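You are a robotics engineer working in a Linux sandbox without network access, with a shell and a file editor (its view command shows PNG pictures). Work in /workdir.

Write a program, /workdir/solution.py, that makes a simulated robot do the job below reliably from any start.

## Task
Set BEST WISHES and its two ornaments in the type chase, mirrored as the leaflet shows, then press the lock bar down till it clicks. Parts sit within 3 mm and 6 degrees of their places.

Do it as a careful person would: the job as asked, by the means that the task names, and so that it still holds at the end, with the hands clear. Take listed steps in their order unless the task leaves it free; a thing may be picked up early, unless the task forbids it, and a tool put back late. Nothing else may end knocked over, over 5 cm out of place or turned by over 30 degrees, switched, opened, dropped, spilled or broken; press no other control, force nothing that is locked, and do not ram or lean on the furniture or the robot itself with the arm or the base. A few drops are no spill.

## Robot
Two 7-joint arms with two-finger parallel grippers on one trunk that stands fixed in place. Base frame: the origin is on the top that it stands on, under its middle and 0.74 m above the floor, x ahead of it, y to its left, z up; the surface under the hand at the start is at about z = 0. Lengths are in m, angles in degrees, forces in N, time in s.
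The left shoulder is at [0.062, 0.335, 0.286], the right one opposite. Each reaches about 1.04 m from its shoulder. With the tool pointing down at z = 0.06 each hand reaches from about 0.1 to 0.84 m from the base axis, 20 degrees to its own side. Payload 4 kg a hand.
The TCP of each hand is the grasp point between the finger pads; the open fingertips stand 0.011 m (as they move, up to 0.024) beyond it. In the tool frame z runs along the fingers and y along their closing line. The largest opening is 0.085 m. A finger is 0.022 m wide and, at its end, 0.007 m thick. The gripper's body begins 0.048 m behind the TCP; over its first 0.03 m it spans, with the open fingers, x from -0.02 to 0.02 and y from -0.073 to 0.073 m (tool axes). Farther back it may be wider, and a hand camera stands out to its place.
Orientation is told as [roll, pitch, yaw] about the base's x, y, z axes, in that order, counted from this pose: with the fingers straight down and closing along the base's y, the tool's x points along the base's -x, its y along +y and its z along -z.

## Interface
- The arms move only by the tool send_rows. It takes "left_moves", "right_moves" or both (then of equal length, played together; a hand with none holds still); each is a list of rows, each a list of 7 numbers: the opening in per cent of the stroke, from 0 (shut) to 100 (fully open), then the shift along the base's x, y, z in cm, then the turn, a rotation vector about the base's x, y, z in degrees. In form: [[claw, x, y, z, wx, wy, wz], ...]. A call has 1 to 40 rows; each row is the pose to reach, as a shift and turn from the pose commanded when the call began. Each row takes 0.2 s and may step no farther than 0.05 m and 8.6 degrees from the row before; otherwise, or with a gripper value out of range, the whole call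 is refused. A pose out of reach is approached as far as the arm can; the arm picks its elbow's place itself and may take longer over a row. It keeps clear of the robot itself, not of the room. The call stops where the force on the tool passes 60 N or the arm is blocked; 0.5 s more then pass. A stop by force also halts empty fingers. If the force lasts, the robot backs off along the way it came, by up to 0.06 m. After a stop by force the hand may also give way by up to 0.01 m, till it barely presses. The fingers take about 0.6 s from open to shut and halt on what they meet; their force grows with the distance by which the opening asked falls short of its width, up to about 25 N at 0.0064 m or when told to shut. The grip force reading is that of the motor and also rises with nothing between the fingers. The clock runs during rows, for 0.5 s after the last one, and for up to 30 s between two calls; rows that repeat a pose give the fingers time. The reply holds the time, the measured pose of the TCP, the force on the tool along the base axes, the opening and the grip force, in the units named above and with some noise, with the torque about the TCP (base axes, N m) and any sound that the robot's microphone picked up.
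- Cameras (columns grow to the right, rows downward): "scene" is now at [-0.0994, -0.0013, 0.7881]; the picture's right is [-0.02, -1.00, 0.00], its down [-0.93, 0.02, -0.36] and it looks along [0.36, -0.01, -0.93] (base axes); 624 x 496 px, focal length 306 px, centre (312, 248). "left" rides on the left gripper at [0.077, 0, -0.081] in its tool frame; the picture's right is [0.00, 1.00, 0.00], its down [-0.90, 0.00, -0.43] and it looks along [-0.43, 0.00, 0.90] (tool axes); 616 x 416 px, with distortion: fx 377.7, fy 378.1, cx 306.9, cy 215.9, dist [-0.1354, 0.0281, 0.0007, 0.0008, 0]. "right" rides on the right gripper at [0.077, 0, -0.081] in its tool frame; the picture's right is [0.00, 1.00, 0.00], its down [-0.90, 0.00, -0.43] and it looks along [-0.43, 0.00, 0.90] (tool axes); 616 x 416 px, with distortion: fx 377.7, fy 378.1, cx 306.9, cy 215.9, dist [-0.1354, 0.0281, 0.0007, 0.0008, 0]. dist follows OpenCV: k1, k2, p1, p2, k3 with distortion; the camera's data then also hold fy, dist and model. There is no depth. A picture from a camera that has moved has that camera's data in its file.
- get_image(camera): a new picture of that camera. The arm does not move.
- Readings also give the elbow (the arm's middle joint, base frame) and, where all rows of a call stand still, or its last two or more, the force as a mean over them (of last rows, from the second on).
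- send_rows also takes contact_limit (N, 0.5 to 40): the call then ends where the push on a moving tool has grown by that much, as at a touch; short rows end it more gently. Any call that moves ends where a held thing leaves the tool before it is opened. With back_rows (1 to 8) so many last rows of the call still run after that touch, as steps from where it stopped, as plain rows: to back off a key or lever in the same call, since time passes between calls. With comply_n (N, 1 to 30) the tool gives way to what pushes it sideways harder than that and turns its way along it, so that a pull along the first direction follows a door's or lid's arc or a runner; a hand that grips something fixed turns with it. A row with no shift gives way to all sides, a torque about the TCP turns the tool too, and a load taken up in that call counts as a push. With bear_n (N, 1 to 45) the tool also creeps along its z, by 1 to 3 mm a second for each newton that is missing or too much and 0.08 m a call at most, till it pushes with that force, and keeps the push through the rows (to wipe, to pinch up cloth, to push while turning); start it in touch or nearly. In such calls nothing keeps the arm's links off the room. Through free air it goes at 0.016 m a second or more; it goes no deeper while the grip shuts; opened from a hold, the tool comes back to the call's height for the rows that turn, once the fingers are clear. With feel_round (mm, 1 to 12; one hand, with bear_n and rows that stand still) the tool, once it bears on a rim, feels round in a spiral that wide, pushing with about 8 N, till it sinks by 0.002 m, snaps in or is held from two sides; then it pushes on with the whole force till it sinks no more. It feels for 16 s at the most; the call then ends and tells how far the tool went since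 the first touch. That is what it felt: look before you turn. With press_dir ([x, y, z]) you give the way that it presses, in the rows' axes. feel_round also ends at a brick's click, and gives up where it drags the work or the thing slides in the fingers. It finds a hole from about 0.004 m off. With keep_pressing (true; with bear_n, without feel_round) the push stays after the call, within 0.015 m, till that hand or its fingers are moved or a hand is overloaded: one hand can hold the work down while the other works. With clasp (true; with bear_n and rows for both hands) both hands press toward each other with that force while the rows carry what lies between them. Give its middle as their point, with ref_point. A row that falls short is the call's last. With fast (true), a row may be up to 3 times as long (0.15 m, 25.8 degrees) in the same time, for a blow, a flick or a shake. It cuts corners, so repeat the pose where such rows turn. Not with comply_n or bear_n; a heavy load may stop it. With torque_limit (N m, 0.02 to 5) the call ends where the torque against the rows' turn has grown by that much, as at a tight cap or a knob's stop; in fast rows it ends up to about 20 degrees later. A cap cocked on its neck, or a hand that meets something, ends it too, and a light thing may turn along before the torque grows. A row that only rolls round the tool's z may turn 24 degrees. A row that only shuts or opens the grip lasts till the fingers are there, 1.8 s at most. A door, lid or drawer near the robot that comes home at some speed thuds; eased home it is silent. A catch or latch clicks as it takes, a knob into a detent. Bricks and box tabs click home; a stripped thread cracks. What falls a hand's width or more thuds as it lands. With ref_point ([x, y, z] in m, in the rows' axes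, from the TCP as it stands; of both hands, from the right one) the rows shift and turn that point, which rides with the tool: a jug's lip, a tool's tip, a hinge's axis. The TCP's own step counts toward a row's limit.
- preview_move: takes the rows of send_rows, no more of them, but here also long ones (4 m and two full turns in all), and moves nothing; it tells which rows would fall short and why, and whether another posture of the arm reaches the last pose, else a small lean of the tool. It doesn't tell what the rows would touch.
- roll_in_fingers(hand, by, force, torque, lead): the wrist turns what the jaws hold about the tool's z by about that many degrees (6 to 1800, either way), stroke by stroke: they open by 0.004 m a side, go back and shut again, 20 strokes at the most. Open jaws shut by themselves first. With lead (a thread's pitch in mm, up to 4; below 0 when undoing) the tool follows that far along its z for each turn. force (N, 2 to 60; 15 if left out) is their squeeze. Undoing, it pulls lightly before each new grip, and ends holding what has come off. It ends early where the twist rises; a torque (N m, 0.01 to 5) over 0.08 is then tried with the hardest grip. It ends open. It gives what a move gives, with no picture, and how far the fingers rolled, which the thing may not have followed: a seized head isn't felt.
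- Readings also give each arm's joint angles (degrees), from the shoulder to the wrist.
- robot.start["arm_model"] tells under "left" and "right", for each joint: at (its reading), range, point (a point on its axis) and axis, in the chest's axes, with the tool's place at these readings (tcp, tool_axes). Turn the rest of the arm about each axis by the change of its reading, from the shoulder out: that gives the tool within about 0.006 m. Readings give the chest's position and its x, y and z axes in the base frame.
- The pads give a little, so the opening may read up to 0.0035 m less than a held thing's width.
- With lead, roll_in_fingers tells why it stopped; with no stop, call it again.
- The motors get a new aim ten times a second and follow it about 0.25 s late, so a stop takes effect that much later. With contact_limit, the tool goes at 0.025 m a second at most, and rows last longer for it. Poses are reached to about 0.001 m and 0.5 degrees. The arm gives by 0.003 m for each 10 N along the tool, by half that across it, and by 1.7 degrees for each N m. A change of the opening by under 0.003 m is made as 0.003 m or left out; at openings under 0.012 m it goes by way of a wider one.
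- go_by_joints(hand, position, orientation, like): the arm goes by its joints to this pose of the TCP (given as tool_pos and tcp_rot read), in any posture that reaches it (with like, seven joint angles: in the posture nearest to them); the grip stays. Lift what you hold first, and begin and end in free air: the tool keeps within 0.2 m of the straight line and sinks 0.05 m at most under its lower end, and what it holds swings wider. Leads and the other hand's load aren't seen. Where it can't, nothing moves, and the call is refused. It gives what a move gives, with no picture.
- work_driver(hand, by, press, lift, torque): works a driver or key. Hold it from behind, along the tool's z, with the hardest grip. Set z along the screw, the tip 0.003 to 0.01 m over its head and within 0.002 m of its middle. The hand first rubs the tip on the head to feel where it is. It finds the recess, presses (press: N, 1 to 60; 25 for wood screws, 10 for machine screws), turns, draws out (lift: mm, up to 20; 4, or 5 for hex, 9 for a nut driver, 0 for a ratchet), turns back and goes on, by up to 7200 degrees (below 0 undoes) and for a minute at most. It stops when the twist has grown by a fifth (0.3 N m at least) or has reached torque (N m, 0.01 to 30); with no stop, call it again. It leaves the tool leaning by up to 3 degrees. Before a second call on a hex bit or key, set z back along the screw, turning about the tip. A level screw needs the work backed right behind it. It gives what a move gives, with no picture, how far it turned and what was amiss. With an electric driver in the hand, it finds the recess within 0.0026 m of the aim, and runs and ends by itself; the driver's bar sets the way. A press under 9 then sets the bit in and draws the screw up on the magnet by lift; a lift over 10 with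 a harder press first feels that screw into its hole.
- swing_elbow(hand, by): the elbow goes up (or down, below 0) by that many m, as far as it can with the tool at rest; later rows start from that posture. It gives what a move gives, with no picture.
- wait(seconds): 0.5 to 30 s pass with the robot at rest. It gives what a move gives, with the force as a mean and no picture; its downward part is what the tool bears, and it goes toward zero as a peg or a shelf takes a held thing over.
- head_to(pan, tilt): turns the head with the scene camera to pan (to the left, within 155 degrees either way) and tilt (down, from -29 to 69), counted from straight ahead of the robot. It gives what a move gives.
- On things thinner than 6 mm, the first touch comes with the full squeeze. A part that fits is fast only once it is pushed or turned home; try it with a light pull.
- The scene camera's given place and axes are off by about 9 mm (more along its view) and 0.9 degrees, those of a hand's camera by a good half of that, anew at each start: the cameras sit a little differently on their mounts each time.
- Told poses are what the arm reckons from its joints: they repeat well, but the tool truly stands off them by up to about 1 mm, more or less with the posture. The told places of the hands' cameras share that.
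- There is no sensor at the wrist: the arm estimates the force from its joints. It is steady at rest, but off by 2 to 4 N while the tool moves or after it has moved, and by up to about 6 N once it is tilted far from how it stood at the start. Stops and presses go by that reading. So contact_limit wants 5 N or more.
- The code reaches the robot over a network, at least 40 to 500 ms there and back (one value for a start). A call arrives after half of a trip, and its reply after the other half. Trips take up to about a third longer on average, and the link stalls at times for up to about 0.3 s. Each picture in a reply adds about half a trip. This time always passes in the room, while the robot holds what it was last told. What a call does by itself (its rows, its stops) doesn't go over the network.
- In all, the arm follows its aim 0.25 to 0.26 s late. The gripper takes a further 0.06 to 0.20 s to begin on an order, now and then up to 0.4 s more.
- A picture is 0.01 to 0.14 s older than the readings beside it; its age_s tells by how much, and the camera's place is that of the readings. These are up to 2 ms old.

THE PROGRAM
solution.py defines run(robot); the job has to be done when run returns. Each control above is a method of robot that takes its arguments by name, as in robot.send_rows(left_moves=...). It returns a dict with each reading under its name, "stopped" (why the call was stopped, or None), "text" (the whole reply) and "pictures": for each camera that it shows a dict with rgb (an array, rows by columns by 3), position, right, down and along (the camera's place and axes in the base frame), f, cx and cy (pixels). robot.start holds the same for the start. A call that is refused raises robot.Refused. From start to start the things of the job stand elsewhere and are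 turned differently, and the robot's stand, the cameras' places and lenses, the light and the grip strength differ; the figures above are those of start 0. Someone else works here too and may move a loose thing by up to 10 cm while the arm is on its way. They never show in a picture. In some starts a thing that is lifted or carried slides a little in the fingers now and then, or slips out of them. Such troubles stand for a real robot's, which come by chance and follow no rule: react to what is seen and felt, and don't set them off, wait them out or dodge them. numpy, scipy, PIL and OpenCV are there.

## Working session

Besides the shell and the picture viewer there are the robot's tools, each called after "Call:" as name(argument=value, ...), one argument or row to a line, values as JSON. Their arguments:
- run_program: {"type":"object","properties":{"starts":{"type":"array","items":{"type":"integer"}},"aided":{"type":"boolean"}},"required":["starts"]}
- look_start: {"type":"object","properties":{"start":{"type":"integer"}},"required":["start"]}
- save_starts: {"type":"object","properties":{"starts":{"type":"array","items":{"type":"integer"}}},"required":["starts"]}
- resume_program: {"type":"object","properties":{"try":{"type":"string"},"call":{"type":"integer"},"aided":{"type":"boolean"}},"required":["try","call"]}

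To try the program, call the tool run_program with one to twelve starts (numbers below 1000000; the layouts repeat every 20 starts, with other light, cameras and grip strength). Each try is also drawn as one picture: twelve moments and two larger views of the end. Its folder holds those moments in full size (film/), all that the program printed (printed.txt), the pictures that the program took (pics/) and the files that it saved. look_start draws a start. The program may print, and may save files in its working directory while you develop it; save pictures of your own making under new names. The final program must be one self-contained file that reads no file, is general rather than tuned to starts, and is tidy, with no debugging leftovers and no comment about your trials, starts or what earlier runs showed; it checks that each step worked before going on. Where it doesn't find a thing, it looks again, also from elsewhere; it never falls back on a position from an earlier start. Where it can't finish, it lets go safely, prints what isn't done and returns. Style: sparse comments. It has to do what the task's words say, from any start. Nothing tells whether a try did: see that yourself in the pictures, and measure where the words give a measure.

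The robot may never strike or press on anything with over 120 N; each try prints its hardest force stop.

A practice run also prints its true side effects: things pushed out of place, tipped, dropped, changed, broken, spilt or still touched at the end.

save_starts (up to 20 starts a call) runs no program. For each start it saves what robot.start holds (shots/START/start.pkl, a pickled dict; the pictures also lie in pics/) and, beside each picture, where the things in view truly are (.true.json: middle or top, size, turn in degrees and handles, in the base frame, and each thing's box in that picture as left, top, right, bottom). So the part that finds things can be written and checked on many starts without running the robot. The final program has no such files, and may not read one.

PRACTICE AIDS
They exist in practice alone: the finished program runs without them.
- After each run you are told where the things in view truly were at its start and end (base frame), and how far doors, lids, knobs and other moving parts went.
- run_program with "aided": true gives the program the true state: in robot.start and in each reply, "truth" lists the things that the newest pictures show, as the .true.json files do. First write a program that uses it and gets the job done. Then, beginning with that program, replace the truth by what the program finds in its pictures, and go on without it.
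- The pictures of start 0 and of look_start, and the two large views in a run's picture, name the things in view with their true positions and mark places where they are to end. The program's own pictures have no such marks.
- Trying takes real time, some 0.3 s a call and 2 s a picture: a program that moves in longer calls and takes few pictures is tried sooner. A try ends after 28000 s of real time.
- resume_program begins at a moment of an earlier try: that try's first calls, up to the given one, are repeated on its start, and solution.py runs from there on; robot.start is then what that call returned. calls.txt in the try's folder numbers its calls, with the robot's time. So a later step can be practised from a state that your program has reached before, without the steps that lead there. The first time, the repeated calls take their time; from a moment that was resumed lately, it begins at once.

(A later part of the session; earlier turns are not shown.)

```bash
cd /workdir; wc -l src/*.py; cat src/g_job.py
```

```text
   25 src/a_head.py
   19 src/b_glyphs.py
  358 src/c_vision.py
  142 src/d_strays.py
  137 src/e_arm.py
   84 src/f_grasps.py
  474 src/g_job.py
 1239 total


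# ---- the job ----

UPRIGHT, ANY_WAY = (-15, 0, 15), tuple(range(-180, 180, 15))
CARRY = 43
CALIBRATION = ((15, 0, 150, 0, 0), (0, 30, 125, 30, 0), (0, -30, 110, 65, 0), (25, -35, 120, -30, 0),
               (0, 25, 110, -65, 0), (35, 0, 85, 0, 0), (-30, 0, 85, 0, 8))
ALL_ROUND = ((-85, 10, -85), (-40, 25, 0), (40, 25, 0), (85, 10, 85))


def forme():
    """Every part in the order of setting, with its place in the chase."""
    places = []
    for y, kinds in ROWS:
        edges = ROW_START + np.cumsum([WIDTH[kind] for kind in kinds])
        places += [(kind, pose(edge - WIDTH[kind] / 2, y, FLOOR)) for kind, edge in zip(kinds, edges)]
    return places + [('bar', pose((ROW_END + CHANNEL_END) / 2, 0, FLOOR))]


def all_round(arm, x, y):
    """Poses from which the hand's camera sees every side of a thing."""
    poses = (arm.drawn_in(pose(min(x, 305), y, 0, FACING + yaw) @ arm.tool(arm.side * along, arm.side * across, CLEAR))
             for yaw, along, across in ALL_ROUND)
    return [T for T in poses if T is not None]


class Job:
    def __init__(self, robot):
        self.robot, self.arms, self.arm = robot, [Arm(robot, 'right'), Arm(robot, 'left')], None
        self.chase, self.loose, self.done, self.homes = None, [], [], []
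        self.source, self.tried = None, []

    def work(self):
        for arm in reversed(self.arms):
            here = arm.pose
            arm.go(pose(min(0, 330 - here[0, 3]), 0, max(0, 360 - here[2, 3])) @ here)
            arm.take_posture(PARK)
        self.find_chase()
        for arm in self.arms:
            self.use(arm)
            self.calibrate()
            for y in (80, 220, 360):
                self.survey(self.look_down_on(260, -arm.side * y), 260, -arm.side * y, UPRIGHT)
        self.homes = [part.pose[:2, 3] for part in self.loose]
        side = 0
        for kind, place in forme():
            part = self.choose(kind, side)
            side = np.sign((part.pose - self.chase)[1, 3])
            self.set_part(part, place)
            self.done.append((kind, place))
        doubtful = self.review()
        self.use(None)
        return doubtful

    def use(self, arm):
        """Only one arm at a time is over the table."""
        if arm is not self.arm:
            if self.arm:
                self.arm.stand_by()
                self.arm.take_posture(PARK)
            self.arm = arm
            if arm:
                arm.take_posture(READY)

    # -- looking --

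    def seated(self, but=None):
        return [box for kind, place in self.done if place is not but for box in solids(kind, self.chase @ place)]

    def known(self):
        return self.seated() + [box for part in self.loose for box in solids(part.kind, part.pose)]

    def obstacles(self):
        return self.known() + chase_solids(self.chase)

    def look_down_on(self, x, y, opening=85):
        arm = self.arm
        poses = [pose(min(x, 330), y, 170, FACING) @ arm.tool(-arm.side * (50 - 4 * k), 0, 0, -arm.side * (18 - 3 * k))
                 for k in range(13)]
        arm.visit(next(filter(arm.reaches, poses), poses[6]), opening)
        return arm.look()

    def find_chase(self):
        for pan in (None, 25, -25):
            if pan:
                self.robot.head_to(pan=pan, tilt=65)
            view = View(self.robot.get_image(camera='scene')['pictures']['scene'])
            for score, T in matches(view, 'chase', pose(270, 0, 0, FACING), 400, tuple(range(-90, 90, 6)), 2):
                found = fit('chase', T, [view], (5, 5, 0, 0, 0, 5), (3, 2))
                if score > .65 and merit(found) > .6:
                    self.chase = found.pose
                    return
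        raise Stuck('the chase is not to be seen')

    def search_chase(self, view, depth=1, others=()):
        """Looks for the chase round its last known place, either end first."""
        def fitted(T):
            boxes = [box for kind, place in self.done for box in solids(kind, T @ place)] + list(others)
            return fit('chase', T, [view], (8, 8, depth, .5, .5, 5), (12, 6, 3, 2), boxes)

        guesses = matches(view, 'chase', self.chase, 130, range(-60, 61, 6), 2)
        found = best(fitted(T @ pose(yaw=turn)) for _, T in guesses for turn in ((0,) if self.done else (0, 180)))
        if found and merit(found) > .65:
            self.chase = pose(*found.pose[:2, 3], 0, yaw_of(found.pose))
            return found.pose

    def refind_chase(self, kind, held):
        x, y = self.chase[:2, 3]
        for dx, dy in ((0, 0), (0, 90), (0, -90), (-70, 0), (70, 0)):
            view = self.look_down_on(x + dx, y + dy, None)
            if self.search_chase(view, others=solids(kind, self.arm.pose @ held)) is not None:
                return
        raise Stuck('the chase is no longer to be seen')

    def track_chase(self, view, others=()):
        found = best(fit('chase', self.chase, [view], (3, 3, 1, .3, .3, 2), reaches, self.seated() + list(others))
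                     for reaches in ((4, 3, 2), (12, 6, 3, 2)))
        if merit(found) > .65:
            self.chase = pose(*found.pose[:2, 3], 0, yaw_of(found.pose))
            return found.pose

    def calibrate(self):
        """Finds how the hand's camera sits on its mount from several views of the chase."""
        arm = self.arm
        for _ in range(3):
            arm.mount, traces, x = np.eye(4), [], np.zeros(9)
            for along, across, z, yaw, lean in CALIBRATION:
                above = pose(min(self.chase[0, 3], 300), self.chase[1, 3], 0, FACING + yaw)
                arm.go(above @ arm.tool(arm.side * along, across, z, lean), opening=85)
                view = arm.look()
                if traces:
                    T = fit('chase', self.chase, [view], (8, 8, 5, .5, .5, 2), (16, 8, 4, 2)).pose
                else:
                    T, start = self.search_chase(view, 12), self.chase
                    if T is None:
                        break
                traces.append(Trace(view, 'chase', T, 2))

                def misses(v):
                    for trace in traces:
                        trace.view.mount = nudge(v[:6])
                    return np.concatenate([trace.miss(start @ pose(v[6], v[7], 0, v[8])) for trace in traces])

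                weight = np.concatenate([trace.weight for trace in traces])
                for scale in (4, 1.5, .7):
                    x = solve(misses, weight, x, (6, 6, 10, .8, .8, .8, 15, 15, 3), scale)
                arm.mount, self.chase = nudge(x[:6]), start @ pose(x[6], x[7], 0, x[8])
            else:
                misses(x)
                if min(np.average(np.abs(t.miss(self.chase)) < 2, weights=t.weight + 1e-6) for t in traces) > .7:
                    arm.grey = np.median(view.sample(view.project(self.chase, plane(45, 5) + (0, 0, 15))), (0, 1))
                    return arm.find_pads([trace.view for trace in traces])
            self.use(None)
            self.find_chase()
            self.use(arm)
        raise Stuck('the %s camera could not be calibrated on the chase' % arm.name)

    def survey(self, view, x, y, yaws):
        """Brings the list of loose parts up to date with the view; gives the parts that are new to it."""
        def gone(part):
            return (apart(part.pose, pose(x, y)) < 130 and view.shows_whole(part.kind, part.pose)
                    and fit(part.kind, part.pose, [view], (2, 2, 3, 0, 0, 3), (3, 2)).agree < .45)

        self.loose, new = [part for part in self.loose if not gone(part)], []
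        for part in find_parts(view, pose(x, y, 3, FACING), 150, yaws):
            rivals = [other for other in self.loose if apart(other.pose, part.pose) < 12]
            if all(apart(part.pose, box.pose) > 8 for box in self.seated()):
                if not rivals:
                    new.append(part)
                if all(part.agree > rival.agree for rival in rivals):
                    self.forget(*rivals)
                    self.loose.append(part)
        return new

    def forget(self, *parts):
        self.loose = [part for part in self.loose if all(part is not other for other in parts)]

    def take_arm_for(self, x, y):
        self.use(max(self.arms, key=lambda arm: (len(all_round(arm, x, y)), arm is self.arm)))

    def examine(self, kind, place):
        """Looks at a place from all round and tells how the part lies there."""
        self.take_arm_for(*place[:2])
        arm = self.arm
        views = [arm.look() for T in all_round(arm, *place[:2]) if arm.visit(T, 85)]
        if len(views) > 1:
            self.track_chase(views[1])
            maps = [evidence(view, kind, arm.grey, self.known()) for view in views]
            score, part = fit_any_way(kind, place, views, maps, self.obstacles())
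            if score > 1.15 and part.agree > .65:
                return part

    def seek(self, kind, near):
        """Looks for a part whose place is not known: round near, then all over the table."""
        wanted = [k for k, _ in forme()[len(self.done):]].count(kind)
        right, left = np.percentile([home[1] for home in self.homes], (0, 100))
        grid = sorted(product((170, 290), np.linspace(right, left, 6)), key=lambda p: apart(pose(*p), near))
        tried = []
        for x, y in [near[:2, 3], *grid]:
            self.take_arm_for(x, y)
            view, grey = self.look_down_on(x, y), self.arm.grey
            unsure = [part for part in self.survey(view, x, y, ANY_WAY) if part.agree < .85 or part.pose[2, 3] > 8]
            self.forget(*unsure)
            parts = [part for part in self.loose if part.kind == kind]
            if len(parts) >= wanted:
                return min(parts, key=lambda part: apart(part.pose, near))
            places = [(part.pose @ MIDDLE)[:3, 3] for part in unsure if part.kind == kind]
            places += list(blobs(view, evidence(view, kind, grey, self.known()), pose(x, y, 15), 130))
            for place in places:
                on_table = 60 < place[0] < 375 and right - 90 < place[1] < left + 90 and from_robot(place) > 75
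                if on_table and all(norm((place - other)[:2]) > 20 for other in tried):
                    tried.append(place)
                    part = self.examine(kind, place)
                    if part:
                        return part
        raise Stuck('%s is not to be found' % kind)

    def in_hand(self, view, kind, held):
        """The part's pose in the tool frame; it can only shift and turn in the plane of the pads."""
        T = self.arm.pose @ held
        found = best(fit(kind, T @ pose(z=-sunk), [view], (3, .7, 3, .3, 3, .5), (8, 4, 2)) for sunk in (0, 4, 8))
        return inv(self.arm.pose) @ found.pose if merit(found) > .35 else held

    # -- handling --

    def holding(self, kind):
        return abs(self.arm.opening - span(kind)) < 2

    def tries(self, hand):
        """How often the hand has been about there for the present part to no end."""
        return sum(close_to(hand, T, 20, 25) for T in self.tried)

    def straight_ways(self, part, place):
        """Grasps with which the part can go right into the chase, the most upright for each arm."""
        kind, T, ways = part.kind, part.pose, []
        for arm in self.arms if T[2, 2] > .9 else ():
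            for lean in sorted(range(-20, 21), key=abs):
                G = setting_grasp(arm, kind, lean)
                if all(arm.reaches(lifted(X @ G, h)) for X in (T, self.chase @ place) for h in (0, 45)):
                    room, opening = best_opening(T @ G, span(kind), self.obstacles())
                    if room > 1.2 and self.tries(T @ G) < 2:
                        ways.append((abs(lean) + 4 * (arm is not self.arm), Way(arm, G, span(kind), opening, None)))
                    break
        return [way for _, way in sorted(ways, key=lambda way: way[0])]

    def bare_mat(self, x, y):
        """How far it is from a place between the trays to the nearest thing."""
        to_trays = [norm(np.subtract(home, (x, y))) - 45 for home in self.homes]
        return min([distance((x, y, 10), box) for box in self.obstacles()] + to_trays)

    def free_spots(self):
        ys, spots = [home[1] for home in self.homes], []
        grid = product(range(180, 281, 25), np.arange(min(ys), max(ys), 15))
        for spot in sorted(grid, key=lambda p: abs(p[0] - 230) / 2 - self.bare_mat(*p)):
            if self.bare_mat(*spot) > 38 and all(norm(np.subtract(spot, other)) > 40 for other in spots):
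                spots.append(spot)
        return spots

    def roundabout_ways(self, part):
        """Grasps with which the part can be put down on the bare mat, lying better than it does."""
        T, obstacles, spots, ways = part.pose, self.obstacles(), self.free_spots(), []
        near, on_bare_mat = nearby(obstacles, T[:3, 3], 160), self.bare_mat(*T[:2, 3]) > 20
        for (cost, G, width, opening), arm in product(any_grasps(part, near, on_bare_mat), self.arms):
            if not all(arm.reaches(X) for X in (T @ G, T @ G @ pose(z=-26), lifted(T @ G, 70))):
                continue
            cost += 80 * self.tries(T @ G) + 20 * (arm is not self.arm) + 20 * (1 + (T @ G)[2, 2])
            ends = ((cost + more + 2 * k, pose(*spot) @ hand) for more, hand in rests(arm, part.kind, G)
                    for k, spot in enumerate(spots))
            ends = ((total + 40 * self.tries(rest), rest) for total, rest in sorted(ends, key=lambda end: end[0])
                    if arm.reaches(rest) and arm.reaches(lifted(rest, 70))
                    and clearance(apply(rest, hand_points(width, 9)), obstacles) > 2)
            ways += [(total, Way(arm, G, width, opening, rest)) for total, rest in islice(ends, 6)]
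        least = min((total for total, _ in ways), default=0)
        ways.sort(key=lambda way: ((way[0] - least) // 40, way[1].arm is not self.arm, way[0]))
        return [way for _, way in ways]

    def plan(self, part, place):
        def feasible(way):
            self.use(way.arm)
            arm, hand = way.arm, part.pose @ way.grasp
            if way.rest is None:
                carry = lifted(hand, 40), self.chase @ place @ way.grasp
            else:
                carry = arm.route(hand, way.rest, way.rest[2, 3] + 70)
            return arm.can_follow(*arm.route(arm.pose, hand @ pose(z=-26), CLEAR), hand, *carry)

        way = (next(filter(feasible, self.straight_ways(part, place)), None)
               or next(filter(feasible, self.roundabout_ways(part)[:150]), None))
        if way is None:
            raise Stuck('%s cannot be reached' % part.kind)
        return way

    def pick(self, part, way):
        """Grips the part and lifts it; gives its pose in the tool frame."""
        kind, T, arm, G = part.kind, part.pose, way.arm, way.grasp
        for _ in range(3):
            if not arm.visit(T @ G @ pose(z=-26), way.opening):
                self.tried.append(T @ G)
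                return None
            view = arm.look()
            seen = best(fit(kind, X, [view], (3, 3, 3, *5 * np.abs(T[2, :3])), (5, 3, 2), self.obstacles())
                        for X in [T] + [X for _, X in matches(view, kind, T, 12, UPRIGHT, 1)])
            if merit(seen) < .5:
                if way.rest is None:
                    return None
                break
            shift, T = apart(T, seen.pose), seen.pose
            if shift < 4:
                break
        arm.go(T @ G @ pose(z=-20))
        arm.go(T @ G, step=4, contact_limit=8)
        if (inv(arm.pose) @ T @ G)[2, 3] < 4:
            arm.grip(0)
        if not (self.holding(kind) if way.rest is None else 8 < arm.opening < min(way.span + 5, way.opening - 2)):
            self.tried.append(T @ G)
            self.let_go(way.opening)
            return None
        self.source, held = arm.pose, inv(arm.pose) @ T
        held[1, 3] = inv(G)[1, 3]
        arm.go(lifted(arm.pose, max(CARRY - T[2, 3], 15) if way.rest is None else 70), step=15)
        return held

    def put_down(self, hand):
        """Tells whether the hand got there with its load."""
        arm = self.arm
        there = arm.opening > 8 and arm.travel(lifted(hand, 12), hand[2, 3] + 70, step=25)
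        if there:
            arm.go(lifted(hand, -2), step=3, contact_limit=6)
        return there

    def put_back(self):
        """Lowers what the hand still holds where it came from or, failing that, where it is."""
        arm = self.arm
        if not self.put_down(self.source) and arm.opening > 8:
            arm.go(lifted(arm.pose, 25 - arm.pose[2, 3]), step=5, contact_limit=6)

    def align(self, kind, entry, held):
        """Brings the part to just over its place, by the chase and the part as one picture shows them."""
        arm, chase = self.arm, self.chase
        for height in (CARRY - FLOOR, FLOOR + 3.5):
            for _ in range(3):
                if not arm.go(chase @ lifted(entry, height) @ inv(held), step=25) or not self.holding(kind):
                    return None, held
                view = arm.look()
                held = self.in_hand(view, kind, held)
                chase = self.track_chase(view, solids(kind, arm.pose @ held))
                if chase is not None:
                    break
                self.refind_chase(kind, held)
                chase, height = self.chase, CARRY - FLOOR
            else:
                raise Stuck('the chase cannot be made out')
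        return chase, held

    def insert(self, kind, place, held):
        """Lowers the part into its slot, a block beside its place and then sideways against its neighbour."""
        arm = self.arm
        entry = place if kind == 'bar' else place @ pose(x=7)
        for dx, dy in ((0, 0), (0, 0), (.8, .9), (.8, -.9), (-.8, .9), (-.8, -.9)):
            chase, held = self.align(kind, entry, held)
            if chase is None:
                return False

            def tool_at(X, height):
                return chase @ lifted(X, height) @ inv(held)

            def standing():
                return (inv(chase) @ arm.pose @ held)[2, 3] - FLOOR

            aim = entry @ pose(dx, dy)
            arm.go(tool_at(aim, FLOOR + 2), tool_at(aim, -.5), step=2, contact_limit=6)
            if 3 < standing() < FLOOR - 1.5:
                arm.go(tool_at(entry, -.5), step=2, contact_limit=12)
            if not self.holding(kind):
                return False
            if standing() < 3.5:
                if kind == 'bar':
                    self.press()
                else:
                    arm.go(tool_at(place @ pose(x=-1.5), max(standing(), 0) + .3), step=2.5, contact_limit=9)
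                return True
            arm.go(lifted(arm.pose, FLOOR + 6 - standing()), step=5)
        raise Stuck('%s does not go into the chase' % kind)

    def clicked(self):
        return 'snap' in self.arm.heard or 'click' in self.arm.heard

    def press(self):
        for force in (18, 28, 40):
            if not self.clicked():
                self.arm.send([self.arm.pose] * 6, bear_n=force, press_dir=[0, 0, -1])

    def let_go(self, opening):
        self.arm.grip(opening)
        self.arm.go(self.arm.pose @ pose(z=-35), step=15)
        self.source = None

    def in_place(self, view, kind, place):
        chase = self.track_chase(view, solids(kind, self.chase @ place))
        if chase is None:
            return False
        others = solids('chase', chase) + self.seated(but=place)
        seen = fit(kind, chase @ place, [view], (3, 1, 2, 0, 0, 2), (6, 3, 2), others)
        off = inv(chase @ place) @ seen.pose
        return merit(seen) > .55 and (np.abs(off[:3, 3]) < (1.6, 1.6, 2.5)).all() and abs(yaw_of(off)) < 3

    def is_set(self, kind, place):
        """Checks from where the hand is and, in doubt, from higher up."""
        if kind == 'bar' and not self.clicked():
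            return False
        return (self.in_place(self.arm.look(), kind, place)
                or self.in_place(self.look_down_on(*(self.chase @ place)[:2, 3]), kind, place) or kind == 'bar')

    def review(self):
        """The parts of the locked forme that are not seen in their places from any of a few views."""
        doubtful, (x, y) = self.done, self.chase[:2, 3]
        for dx, dy in ((0, 0), (-25, -40), (25, 40)):
            if doubtful:
                view = self.look_down_on(x + dx, y + dy)
                doubtful = [(kind, place) for kind, place in doubtful if not self.in_place(view, kind, place)]
        return [kind for kind, _ in doubtful]

    def choose(self, kind, side):
        """Of equal blocks it takes the nearest, from the two sides of the chase in turn."""
        parts = [part for part in self.loose if part.kind == kind]
        if not parts:
            return self.seek(kind, self.chase)
        return min(parts, key=lambda p: apart(p.pose, self.chase) + 1000 * (side * (p.pose - self.chase)[1, 3] > 0))

    def set_part(self, part, place):
        kind, self.tried = part.kind, []
        for _ in range(15):
            self.forget(part)
            way = self.plan(part, place)
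            held, last = self.pick(part, way), part.pose
            if held is not None:
                self.arm.heard = ''
                if way.rest is None:
                    arrived = self.holding(kind) and self.insert(kind, place, held)
                else:
                    arrived = self.put_down(way.rest)
                    self.tried.append(way.rest)
                if not arrived:
                    self.tried.append(self.source)
                    self.put_back()
                last = self.arm.pose @ held
                self.let_go(way.span + 9)
                if arrived and way.rest is None and self.is_set(kind, place):
                    return
            part = self.seek(kind, last)
        raise Stuck('%s could not be set' % kind)

    def give_up(self):
        if self.source is not None:
            self.put_back()
            self.let_go(self.arm.opening + 9)
        self.use(None)


def run(robot):
    job = Job(robot)
    try:
        doubtful = job.work()
        print('The forme is set and the bar has clicked.')
        if doubtful:
            print('Not seen in place at the end: %s.' % ', '.join(doubtful))
    except (Stuck, robot.Refused) as trouble:
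        left = [kind for kind, _ in forme()[len(job.done):]]
        print('Stopped: %s. Not done: %s.' % (trouble, ', '.join(left) or 'parking the arms'))
        try:
            job.give_up()
        except (Stuck, robot.Refused) as trouble:
            print('The arms could not be parked: %s' % trouble)
```

```bash
cd /workdir; cat src/a_head.py; cat src/c_vision.py
```

```text
"""Sets BEST WISHES and its ornaments in the type chase and locks them in with the bar.

Lengths are in mm, angles in degrees, poses are 4x4 matrices. The frame of a part or of the chase has its origin in
the middle of its foot, x along the rows toward the lock bar, y toward the letters' heads and z up.
"""
from collections import namedtuple
from functools import lru_cache
from itertools import islice, product

import cv2
import numpy as np
from numpy.linalg import inv, norm
from scipy.ndimage import gaussian_filter1d
from scipy.spatial.transform import Rotation

# The forme as the leaflet shows it, from the closed end of the chase to the bar.
ROWS = ((22.95, ('heart', 'T', 'S', 'E', 'B', 'daisy')), (-22.95, ('S', 'E', 'H', 'S', 'I', 'W')))
WIDTH = {'heart': 21.7, 'daisy': 22.4, 'B': 20.4, 'E': 17.4, 'H': 22.0, 'I': 13.0, 'S': 18.9, 'T': 18.2, 'W': 29.0}
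KINDS, SYMMETRIC = (*WIDTH, 'bar'), ('H', 'I', 'daisy', 'bar')
DEPTH, BODY, FACE = 25.0, 21.0, 23.0
PLATE, HANDLE = (21.8, 71.0, 12.7), (13.0, 39.6, 32.0)
CHASE, FLOOR = (180.0, 110.0, 20.0), 10.0
ROW_START, ROW_END, CHANNEL_END, WALL, RIB = -71.0, 49.7, 72.3, 35.9, 10.05
PAD = 11.0, 42.6, 10.8


# What falls off across an edge; UNTINTED is a grey thing before a backdrop of any colour.
WARM, GREY, DARK, RED, UNTINTED = (1, -.5, -.5), (1 / 3,) * 3, (-1 / 3,) * 3, (1, -1, 0), (0, 0, 0)

Box = namedtuple('Box', 'pose low high')
Fit = namedtuple('Fit', 'kind pose agree edges')


# ---- geometry ----

def pose(x=0, y=0, z=0, yaw=0, pitch=0, roll=0):
    T = np.eye(4)
    T[:3, :3] = Rotation.from_euler('ZYX', (yaw, pitch, roll), degrees=True).as_matrix()
    T[:3, 3] = x, y, z
    return T


def nudge(v):
    T = np.eye(4)
    T[:3, :3] = Rotation.from_rotvec(v[3:], degrees=True).as_matrix()
    T[:3, 3] = v[:3]
    return T


def apply(T, points):
    return np.asarray(points) @ T[:3, :3].T + T[:3, 3]


def yaw_of(T):
    return np.degrees(np.arctan2(T[1, 0], T[0, 0]))


def turn_of(T):
    return Rotation.from_matrix(T[:3, :3]).as_rotvec(degrees=True)


def apart(A, B):
    return norm(A[:2, 3] - B[:2, 3])


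def close_to(A, B, shift, turn):
    return norm((A - B)[:3, 3]) < shift and norm(turn_of(inv(A) @ B)) < turn


def facing(kind, T):
    """Of the two poses of a part that is the same turned round, the one that faces away from the robot."""
    return T @ pose(yaw=180) if kind in SYMMETRIC and T[0, 1] < 0 else T


def solids(kind, T=np.eye(4)):
    sizes = (PLATE, HANDLE) if kind == 'bar' else (CHASE,) if kind == 'chase' else ((WIDTH[kind], DEPTH, FACE),)
    return [Box(T, np.array([-x / 2, -y / 2, foot]), np.array([x / 2, y / 2, z]))
            for (x, y, z), foot in zip(sizes, (0, PLATE[2]))]


def fingertip(opening):
    """How far the fingertips stand beyond the TCP."""
    return np.sqrt(56.7 ** 2 - (opening / 2 - 5.5) ** 2) - 32


def fingers(T, opening):
    inner, tip = opening / 2, fingertip(opening)
    spans = ((12, inner, inner + 9, tip - 42, tip + 1), (15, inner + 7, inner + 20, tip - 50, tip - 17),
             (21, inner - 1, inner + 60, tip - 90, tip - 38))
    return [Box(T, np.array([-x, min(s * a, s * b), top]), np.array([x, max(s * a, s * b), end]))
            for x, a, b, top, end in spans for s in (1, -1)]


def hidden(eye, points, boxes):
    result = np.zeros(len(points), bool)
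    for box in boxes:
        back = inv(box.pose)
        p = apply(back, points)
        ray = apply(back, eye) - p
        ray[np.abs(ray) < 1e-9] = 1e-9
        a, b = (box.low - p) / ray, (box.high - p) / ray
        result |= np.maximum(np.minimum(a, b).max(1), 0) < np.minimum(np.maximum(a, b).min(1), 1)
    return result


# ---- edge models: rows of (middle, half tangent, direction in which the colour falls off, colour) ----

def segment(a, b, out, colour, step, trim=0.):
    a, b = np.array(a, float), np.array(b, float)
    length = norm(b - a)
    count = max(1, round((length - 2 * trim) / step))
    along, size = (b - a) / length, (length - 2 * trim) / count
    return [[*(a + along * (trim + size * (k + .5))), *(along * size / 2), *out, *colour] for k in range(count)]


def sides(polygon):
    for a, b in zip(polygon, np.roll(polygon, -1, 0)):
        yield a, b, np.array([b[1] - a[1], a[0] - b[0], 0]) / norm(b - a)


def silhouette(low, high, radius, eye, colour, step):
    low, high, edges = np.add(low, radius), np.subtract(high, radius), []
    for axis in range(3):
        i, j = (axis + 1) % 3, (axis + 2) % 3
        for si, sj in ((-1, -1), (-1, 1), (1, -1), (1, 1)):
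            a = low.copy()
            a[i], a[j] = (high if si > 0 else low)[i], (high if sj > 0 else low)[j]
            b, ray, out = a.copy(), eye - a, np.zeros(3)
            b[axis] = high[axis]
            if ray[i] * si * ray[j] * sj < 0:
                out[i], out[j] = si * abs(ray[j]), sj * abs(ray[i])
                out /= norm(out)
                edges += segment(a + radius * out, b + radius * out, out, colour, step, .7)
    return np.array(edges)


@lru_cache(None)
def glyph(kind):
    """The edges of a raised face, and its mask with 0.1 mm pixels."""
    polygons = [np.array([p.split(',') for p in text.split()], np.int32) for text in GLYPHS[kind].split('/')]
    edges = [e for polygon in polygons for a, b, out in sides(polygon / 10)
             for e in segment((*a, FACE), (*b, FACE), -out, WARM, 3, .25)]
    return np.array(edges), cv2.fillPoly(np.zeros((401, 401), np.uint8), polygons, 1, offset=(200, 200))


def on_glyph(kind, points):
    pixel = np.clip(np.round(points[..., :2] * 10).astype(int) + 200, 0, 400)
    return glyph(kind)[1][pixel[..., 1], pixel[..., 0]] > 0


def block_edges(kind, eye):
    def at_height(p, z):
        return p + (eye - p) * ((z - p[:, 2]) / (eye[2] - p[:, 2]))[:, None]

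    def behind_glyph(p):
        return np.any([on_glyph(kind, at_height(p, z)) for z in np.linspace(BODY, FACE, 4)], 0)

    half = np.array([WIDTH[kind], DEPTH]) / 2
    outline = silhouette((*-half, 0), (*half, BODY), .9, eye, WARM, 4)
    if eye[2] - FACE < .25 * norm(eye):
        return outline
    face = glyph(kind)[0].copy()
    face[((eye - face[:, :3]) * face[:, 6:9]).sum(1) < 0, 2] = BODY
    wood = at_height(face[:, :3] - .9 * face[:, 6:9], BODY)
    face = face[(np.abs(wood[:, :2]) < half).all(1) & ~behind_glyph(wood)]
    return np.r_[outline[~behind_glyph(outline[:, :3] - .8 * outline[:, 6:9])], face]


def bar_edges(eye):
    plate, handle = solids('bar')
    edges = np.r_[silhouette(plate.low, plate.high, 2, eye, RED, 4),
                  silhouette(handle.low - (0, 0, 4.7), handle.high, 2, eye, RED, 4)]
    beside = edges[:, :3] + 1.5 * edges[:, 6:9]
    return edges[~hidden(eye, beside + (beside - eye), (plate, handle))]


def chase_edges(eye):
    x, y, top = CHASE[0] / 2, CHASE[1] / 2, CHASE[2]
    rim = np.array([(-x, -y), (x, -y), (x, y), (-x, y)])
    well = np.array([(ROW_START, WALL), (CHANNEL_END, WALL), (CHANNEL_END, -WALL), (ROW_START, -WALL),
                     (ROW_START, -RIB), (ROW_END, -RIB), (ROW_END, RIB), (ROW_START, RIB)])
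    edges = []
    for polygon, height, backdrop in ((rim, top, UNTINTED), (well, top - FLOOR, GREY)):
        for a, b, out in sides(polygon):
            for e in segment((*a, top), (*b, top), out, GREY, 6, 1.5):
                ray = eye - e[:3]
                wall_angle = np.degrees(height * (ray @ out) / (ray @ ray))
                if wall_angle > .5:
                    edges.append(e)
                elif wall_angle < -.05:
                    edges.append(e[:9] + list(backdrop))
    return np.array(edges)


def pad_edges():
    """The free edges of the fully opened finger pads, in the tool frame."""
    half, inner, tip = PAD
    edges = []
    for s in (1, -1):
        edges += segment((half, s * inner, tip), (-half, s * inner, tip), (0, -s, 0), DARK, 3, 4)
        edges += segment((-half, s * inner, tip), (-half, s * inner, tip - 30), (0, -s, 0), DARK, 3, 4)
    return np.array(edges)


def model_edges(kind, eye):
    if kind in WIDTH:
        return block_edges(kind, eye)
    return pad_edges() if kind == 'pads' else bar_edges(eye) if kind == 'bar' else chase_edges(eye)


# ---- pictures ----

class View:
    def __init__(self, picture, mount=np.eye(4), hand=()):
        self.rgb = picture['rgb'].astype(np.float32)
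        self.size = np.array(self.rgb.shape[1::-1])
        self.told = pose(*np.multiply(picture['position'], 1000))
        axes = np.transpose([picture['right'], picture['down'], picture['along']])
        self.told[:3, :3] = Rotation.from_matrix(axes).as_matrix()
        self.mount, self.hand = mount, list(hand)
        self.focal = np.array([picture['f'], picture.get('fy', picture['f'])])
        self.centre = np.array([picture['cx'], picture['cy']])
        self.distortion = picture.get('dist', np.zeros(5))

    @property
    def pose(self):
        return self.told @ self.mount

    def project(self, T, points):
        q = apply(inv(self.pose) @ T, points)
        x, y = np.moveaxis(np.clip(q[..., :2] / np.maximum(q[..., 2:], 1), -3, 3), -1, 0)
        k1, k2, p1, p2, k3 = self.distortion
        r2 = x * x + y * y
        gain = 1 + r2 * (k1 + r2 * (k2 + r2 * k3))
        return self.centre + self.focal * np.stack([x * gain + 2 * p1 * x * y + p2 * (r2 + 2 * x * x),
                                                    y * gain + 2 * p2 * x * y + p1 * (r2 + 2 * y * y)], -1)

    def contains(self, pixels):
        return ((pixels > 4) & (pixels < self.size - 5)).all(-1)

    def shows_whole(self, kind, T):
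        box = solids(kind)[0]
        corners = apply(T, list(product(*zip(box.low, box.high))))
        in_picture = self.contains(self.project(np.eye(4), corners)).all()
        return in_picture and not hidden(self.pose[:3, 3], corners[1::2], self.hand).any()

    def sample(self, pixels):
        grid = pixels.reshape(-1, pixels.shape[-2], 2).astype(np.float32)
        colours = cv2.remap(self.rgb, grid, None, cv2.INTER_CUBIC, borderMode=cv2.BORDER_REPLICATE)
        return colours.reshape(*pixels.shape[:-1], 3)


def plane(half, cell):
    count = round(half / cell)
    x, y = np.meshgrid(*[np.arange(-count, count + 1) * cell] * 2)
    return np.stack([x, y, 0 * x], -1)


class Trace:
    """Where the visible edges of a model at pose T are found in a view, within reach pixels."""

    def __init__(self, view, kind, T, reach, others=()):
        eye = view.pose[:3, 3]
        E = model_edges(kind, apply(inv(T), eye))
        seen = view.contains(view.project(T, E[:, :3])) & ~hidden(eye, apply(T, E[:, :3]), view.hand)
        for side in (-1, 1):
            seen &= ~hidden(eye, apply(T, E[:, :3] + side * E[:, 6:9]), others)
        self.view, self.count = view, seen.sum()
        self.points, tangent, out, colour = np.split(E[seen], 4, 1)
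        self.found, self.normal, self.strength = np.zeros((0, 2)), np.zeros((0, 2)), np.zeros(0)
        if self.count:
            self.search(T, tangent, out, colour, reach)
        self.weight = np.clip(self.strength / 8, 0, 1) ** 2

    def search(self, T, tangent, out, colour, reach):
        view, p = self.view, self.points
        at = view.project(T, p)
        along = view.project(T, p + tangent) - at
        normal = along[:, ::-1] * (1, -1) / norm(along, axis=1)[:, None]
        normal *= np.sign(((view.project(T, p + out / 2) - at) * normal).sum(1))[:, None]
        offsets = np.arange(-reach - 3, reach + 3.1, .5)
        grid = (at[:, None, None] + np.linspace(-1, 1, 9)[:, None, None] * along[:, None, None]
                + offsets[:, None] * normal[:, None, None])
        colours = view.sample(grid).mean(1)
        tint = colours[:, -6:].mean(1) @ (np.eye(3) - 1 / 3)
        colour = np.where(colour.any(1)[:, None], colour, -1.3 * tint / (norm(tint, axis=1)[:, None] + 2))
        profile = (colours * colour[:, None]).sum(-1)
        fall = -2 * gaussian_filter1d(profile, 1.6, axis=1, order=1, mode='nearest')
        peak, row = np.argmax(fall[:, 6:-6], 1) + 6, np.arange(len(p))
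        a, b, c = (fall[row, peak + k] for k in (-1, 0, 1))
        offset = offsets[peak] + np.clip(.25 * (a - c) / np.minimum(a - 2 * b + c, -1e-6), -.5, .5)
        self.found, self.normal = at + normal * offset[:, None], normal
        self.strength = np.where((b >= a) & (b >= c) & (b > .7), b, 0)

    def miss(self, T):
        return ((self.view.project(T, self.points) - self.found) * self.normal).sum(1)


def solve(misses, weight, x, sigma, scale):
    """Robust least squares on misses(x), linearised at x, with a prior of width sigma round zero."""
    sigma, now = np.asarray(sigma, float), misses(x)
    J = np.transpose([(misses(x + .01 * unit) - now) / .01 for unit in np.eye(len(x))]) * sigma
    start = x / np.maximum(sigma, 1e-9)
    now, y = now - J @ start, start
    for factor in (4, 2, 1, 1, 1, 1):
        w = weight / (1 + ((now + J @ y) / (factor * scale)) ** 2)
        y = -np.linalg.solve(J.T @ (J * w[:, None]) + np.eye(len(x)), J.T @ (w * now))
    return y * sigma


def fit(kind, T, views, sigma, reaches=(5, 3, 2), others=()):
    """Fits a model to its edges; sigma tells how far it may shift and turn in its own axes."""
    x = np.zeros(6)
    for reach in reaches:
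        traces = [Trace(view, kind, T @ nudge(x), reach, others) for view in views]
        x = solve(lambda v: np.concatenate([t.miss(T @ nudge(v)) for t in traces]),
                  np.concatenate([t.weight for t in traces]), x, sigma, max(.5, reach / 6))
    T = T @ nudge(x)
    faint = 1.2 if kind == 'chase' else 2
    agree = min(((np.abs(t.miss(T)) < 1.2) & (t.strength > faint)).sum() / max(t.count, 1) for t in traces)
    return Fit(kind, T, agree, min(t.count for t in traces))


@lru_cache(None)
def template(kind, yaw):
    """What a thing looks like from above, and where that look is known."""
    half, cell = {'chase': (120, 3), 'bar': (44, 1.5)}.get(kind, (20, .8))
    p = apply(pose(yaw=-yaw), plane(half, cell))
    outside = (np.abs(p[..., :2]) - solids(kind)[0].high[:2]).max(-1)
    if kind == 'chase':
        value, known = outside < 0, (outside > -18) & (outside < 14)
    elif kind == 'bar':
        value, known = outside < 0, outside < 6
    else:
        value, known = ~on_glyph(kind, p), outside < -.5
    value = cv2.GaussianBlur(value.astype(np.float32), (0, 0), .7)
    value = (value - value[known].mean()) * known
    return value / norm(value), known.astype(np.float32)


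def matches(view, kind, frame, half, yaws, limit=4):
    """The likeliest poses of a thing that stands on the xy plane of frame within half of its origin."""
    margin, cell, height = {'chase': (120, 3, 16), 'bar': (44, 1.5, 12)}.get(kind, (20, .8, 22))
    grid = plane(half + margin, cell)
    pixels = view.project(frame @ pose(z=height), grid)
    r, g, b = np.moveaxis(view.sample(pixels), -1, 0)
    if kind == 'chase':
        image = -150 * np.minimum(np.ptp([r, g, b], axis=0) / (np.max([r, g, b], 0) + 10), .35)
    elif kind == 'bar':
        image = np.clip(300 * (r - g) / (r + g + 10), 60, 120)
    else:
        image = np.maximum(r - (g + b) / 2, 0)
    scores = []
    for yaw in yaws:
        value, known = template(kind, yaw)
        spread = cv2.filter2D(image * image, -1, known) - cv2.filter2D(image, -1, known) ** 2 / known.sum()
        scores.append(cv2.filter2D(image, -1, value) / np.sqrt(np.maximum(spread, 0) + 16 * known.sum()))
    score = np.max(scores, 0) * view.contains(pixels) * (np.abs(grid).max(-1) <= half)
    peaks = np.argwhere((score > .45) & (score == cv2.dilate(score, np.ones((13, 13)))))
    peaks = sorted(map(tuple, peaks), key=lambda p: -score[p])[:limit]
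    return [(score[p], frame @ pose(*grid[p], yaws[np.argmax([s[p] for s in scores])])) for p in peaks]


def merit(found):
    return found.agree if found.edges >= 20 else 0


def best(fits):
    return max(fits, key=merit, default=None)


def find_parts(view, frame, half, yaws):
    """The upright parts that stand near the origin of frame."""
    fits, found, turns = [], [], (0, 180) if -180 in yaws else (0,)
    for kind in KINDS:
        for score, T in matches(view, kind, frame, half, yaws, 6):
            if score > .55:
                part = best(fit(kind, T @ pose(yaw=turn), [view], (4, 4, 6, 0, 0, 8), (4, 3, 2)) for turn in turns)
                fits.append((score * merit(part), part))
    for rank, part in sorted(fits, key=lambda f: -f[0]):
        if rank > .4 and all(apart(part.pose, other.pose) > 12 for other in found):
            found.append(part._replace(pose=facing(part.kind, part.pose)))
    return [part for part in found if view.shows_whole(part.kind, part.pose)]
```

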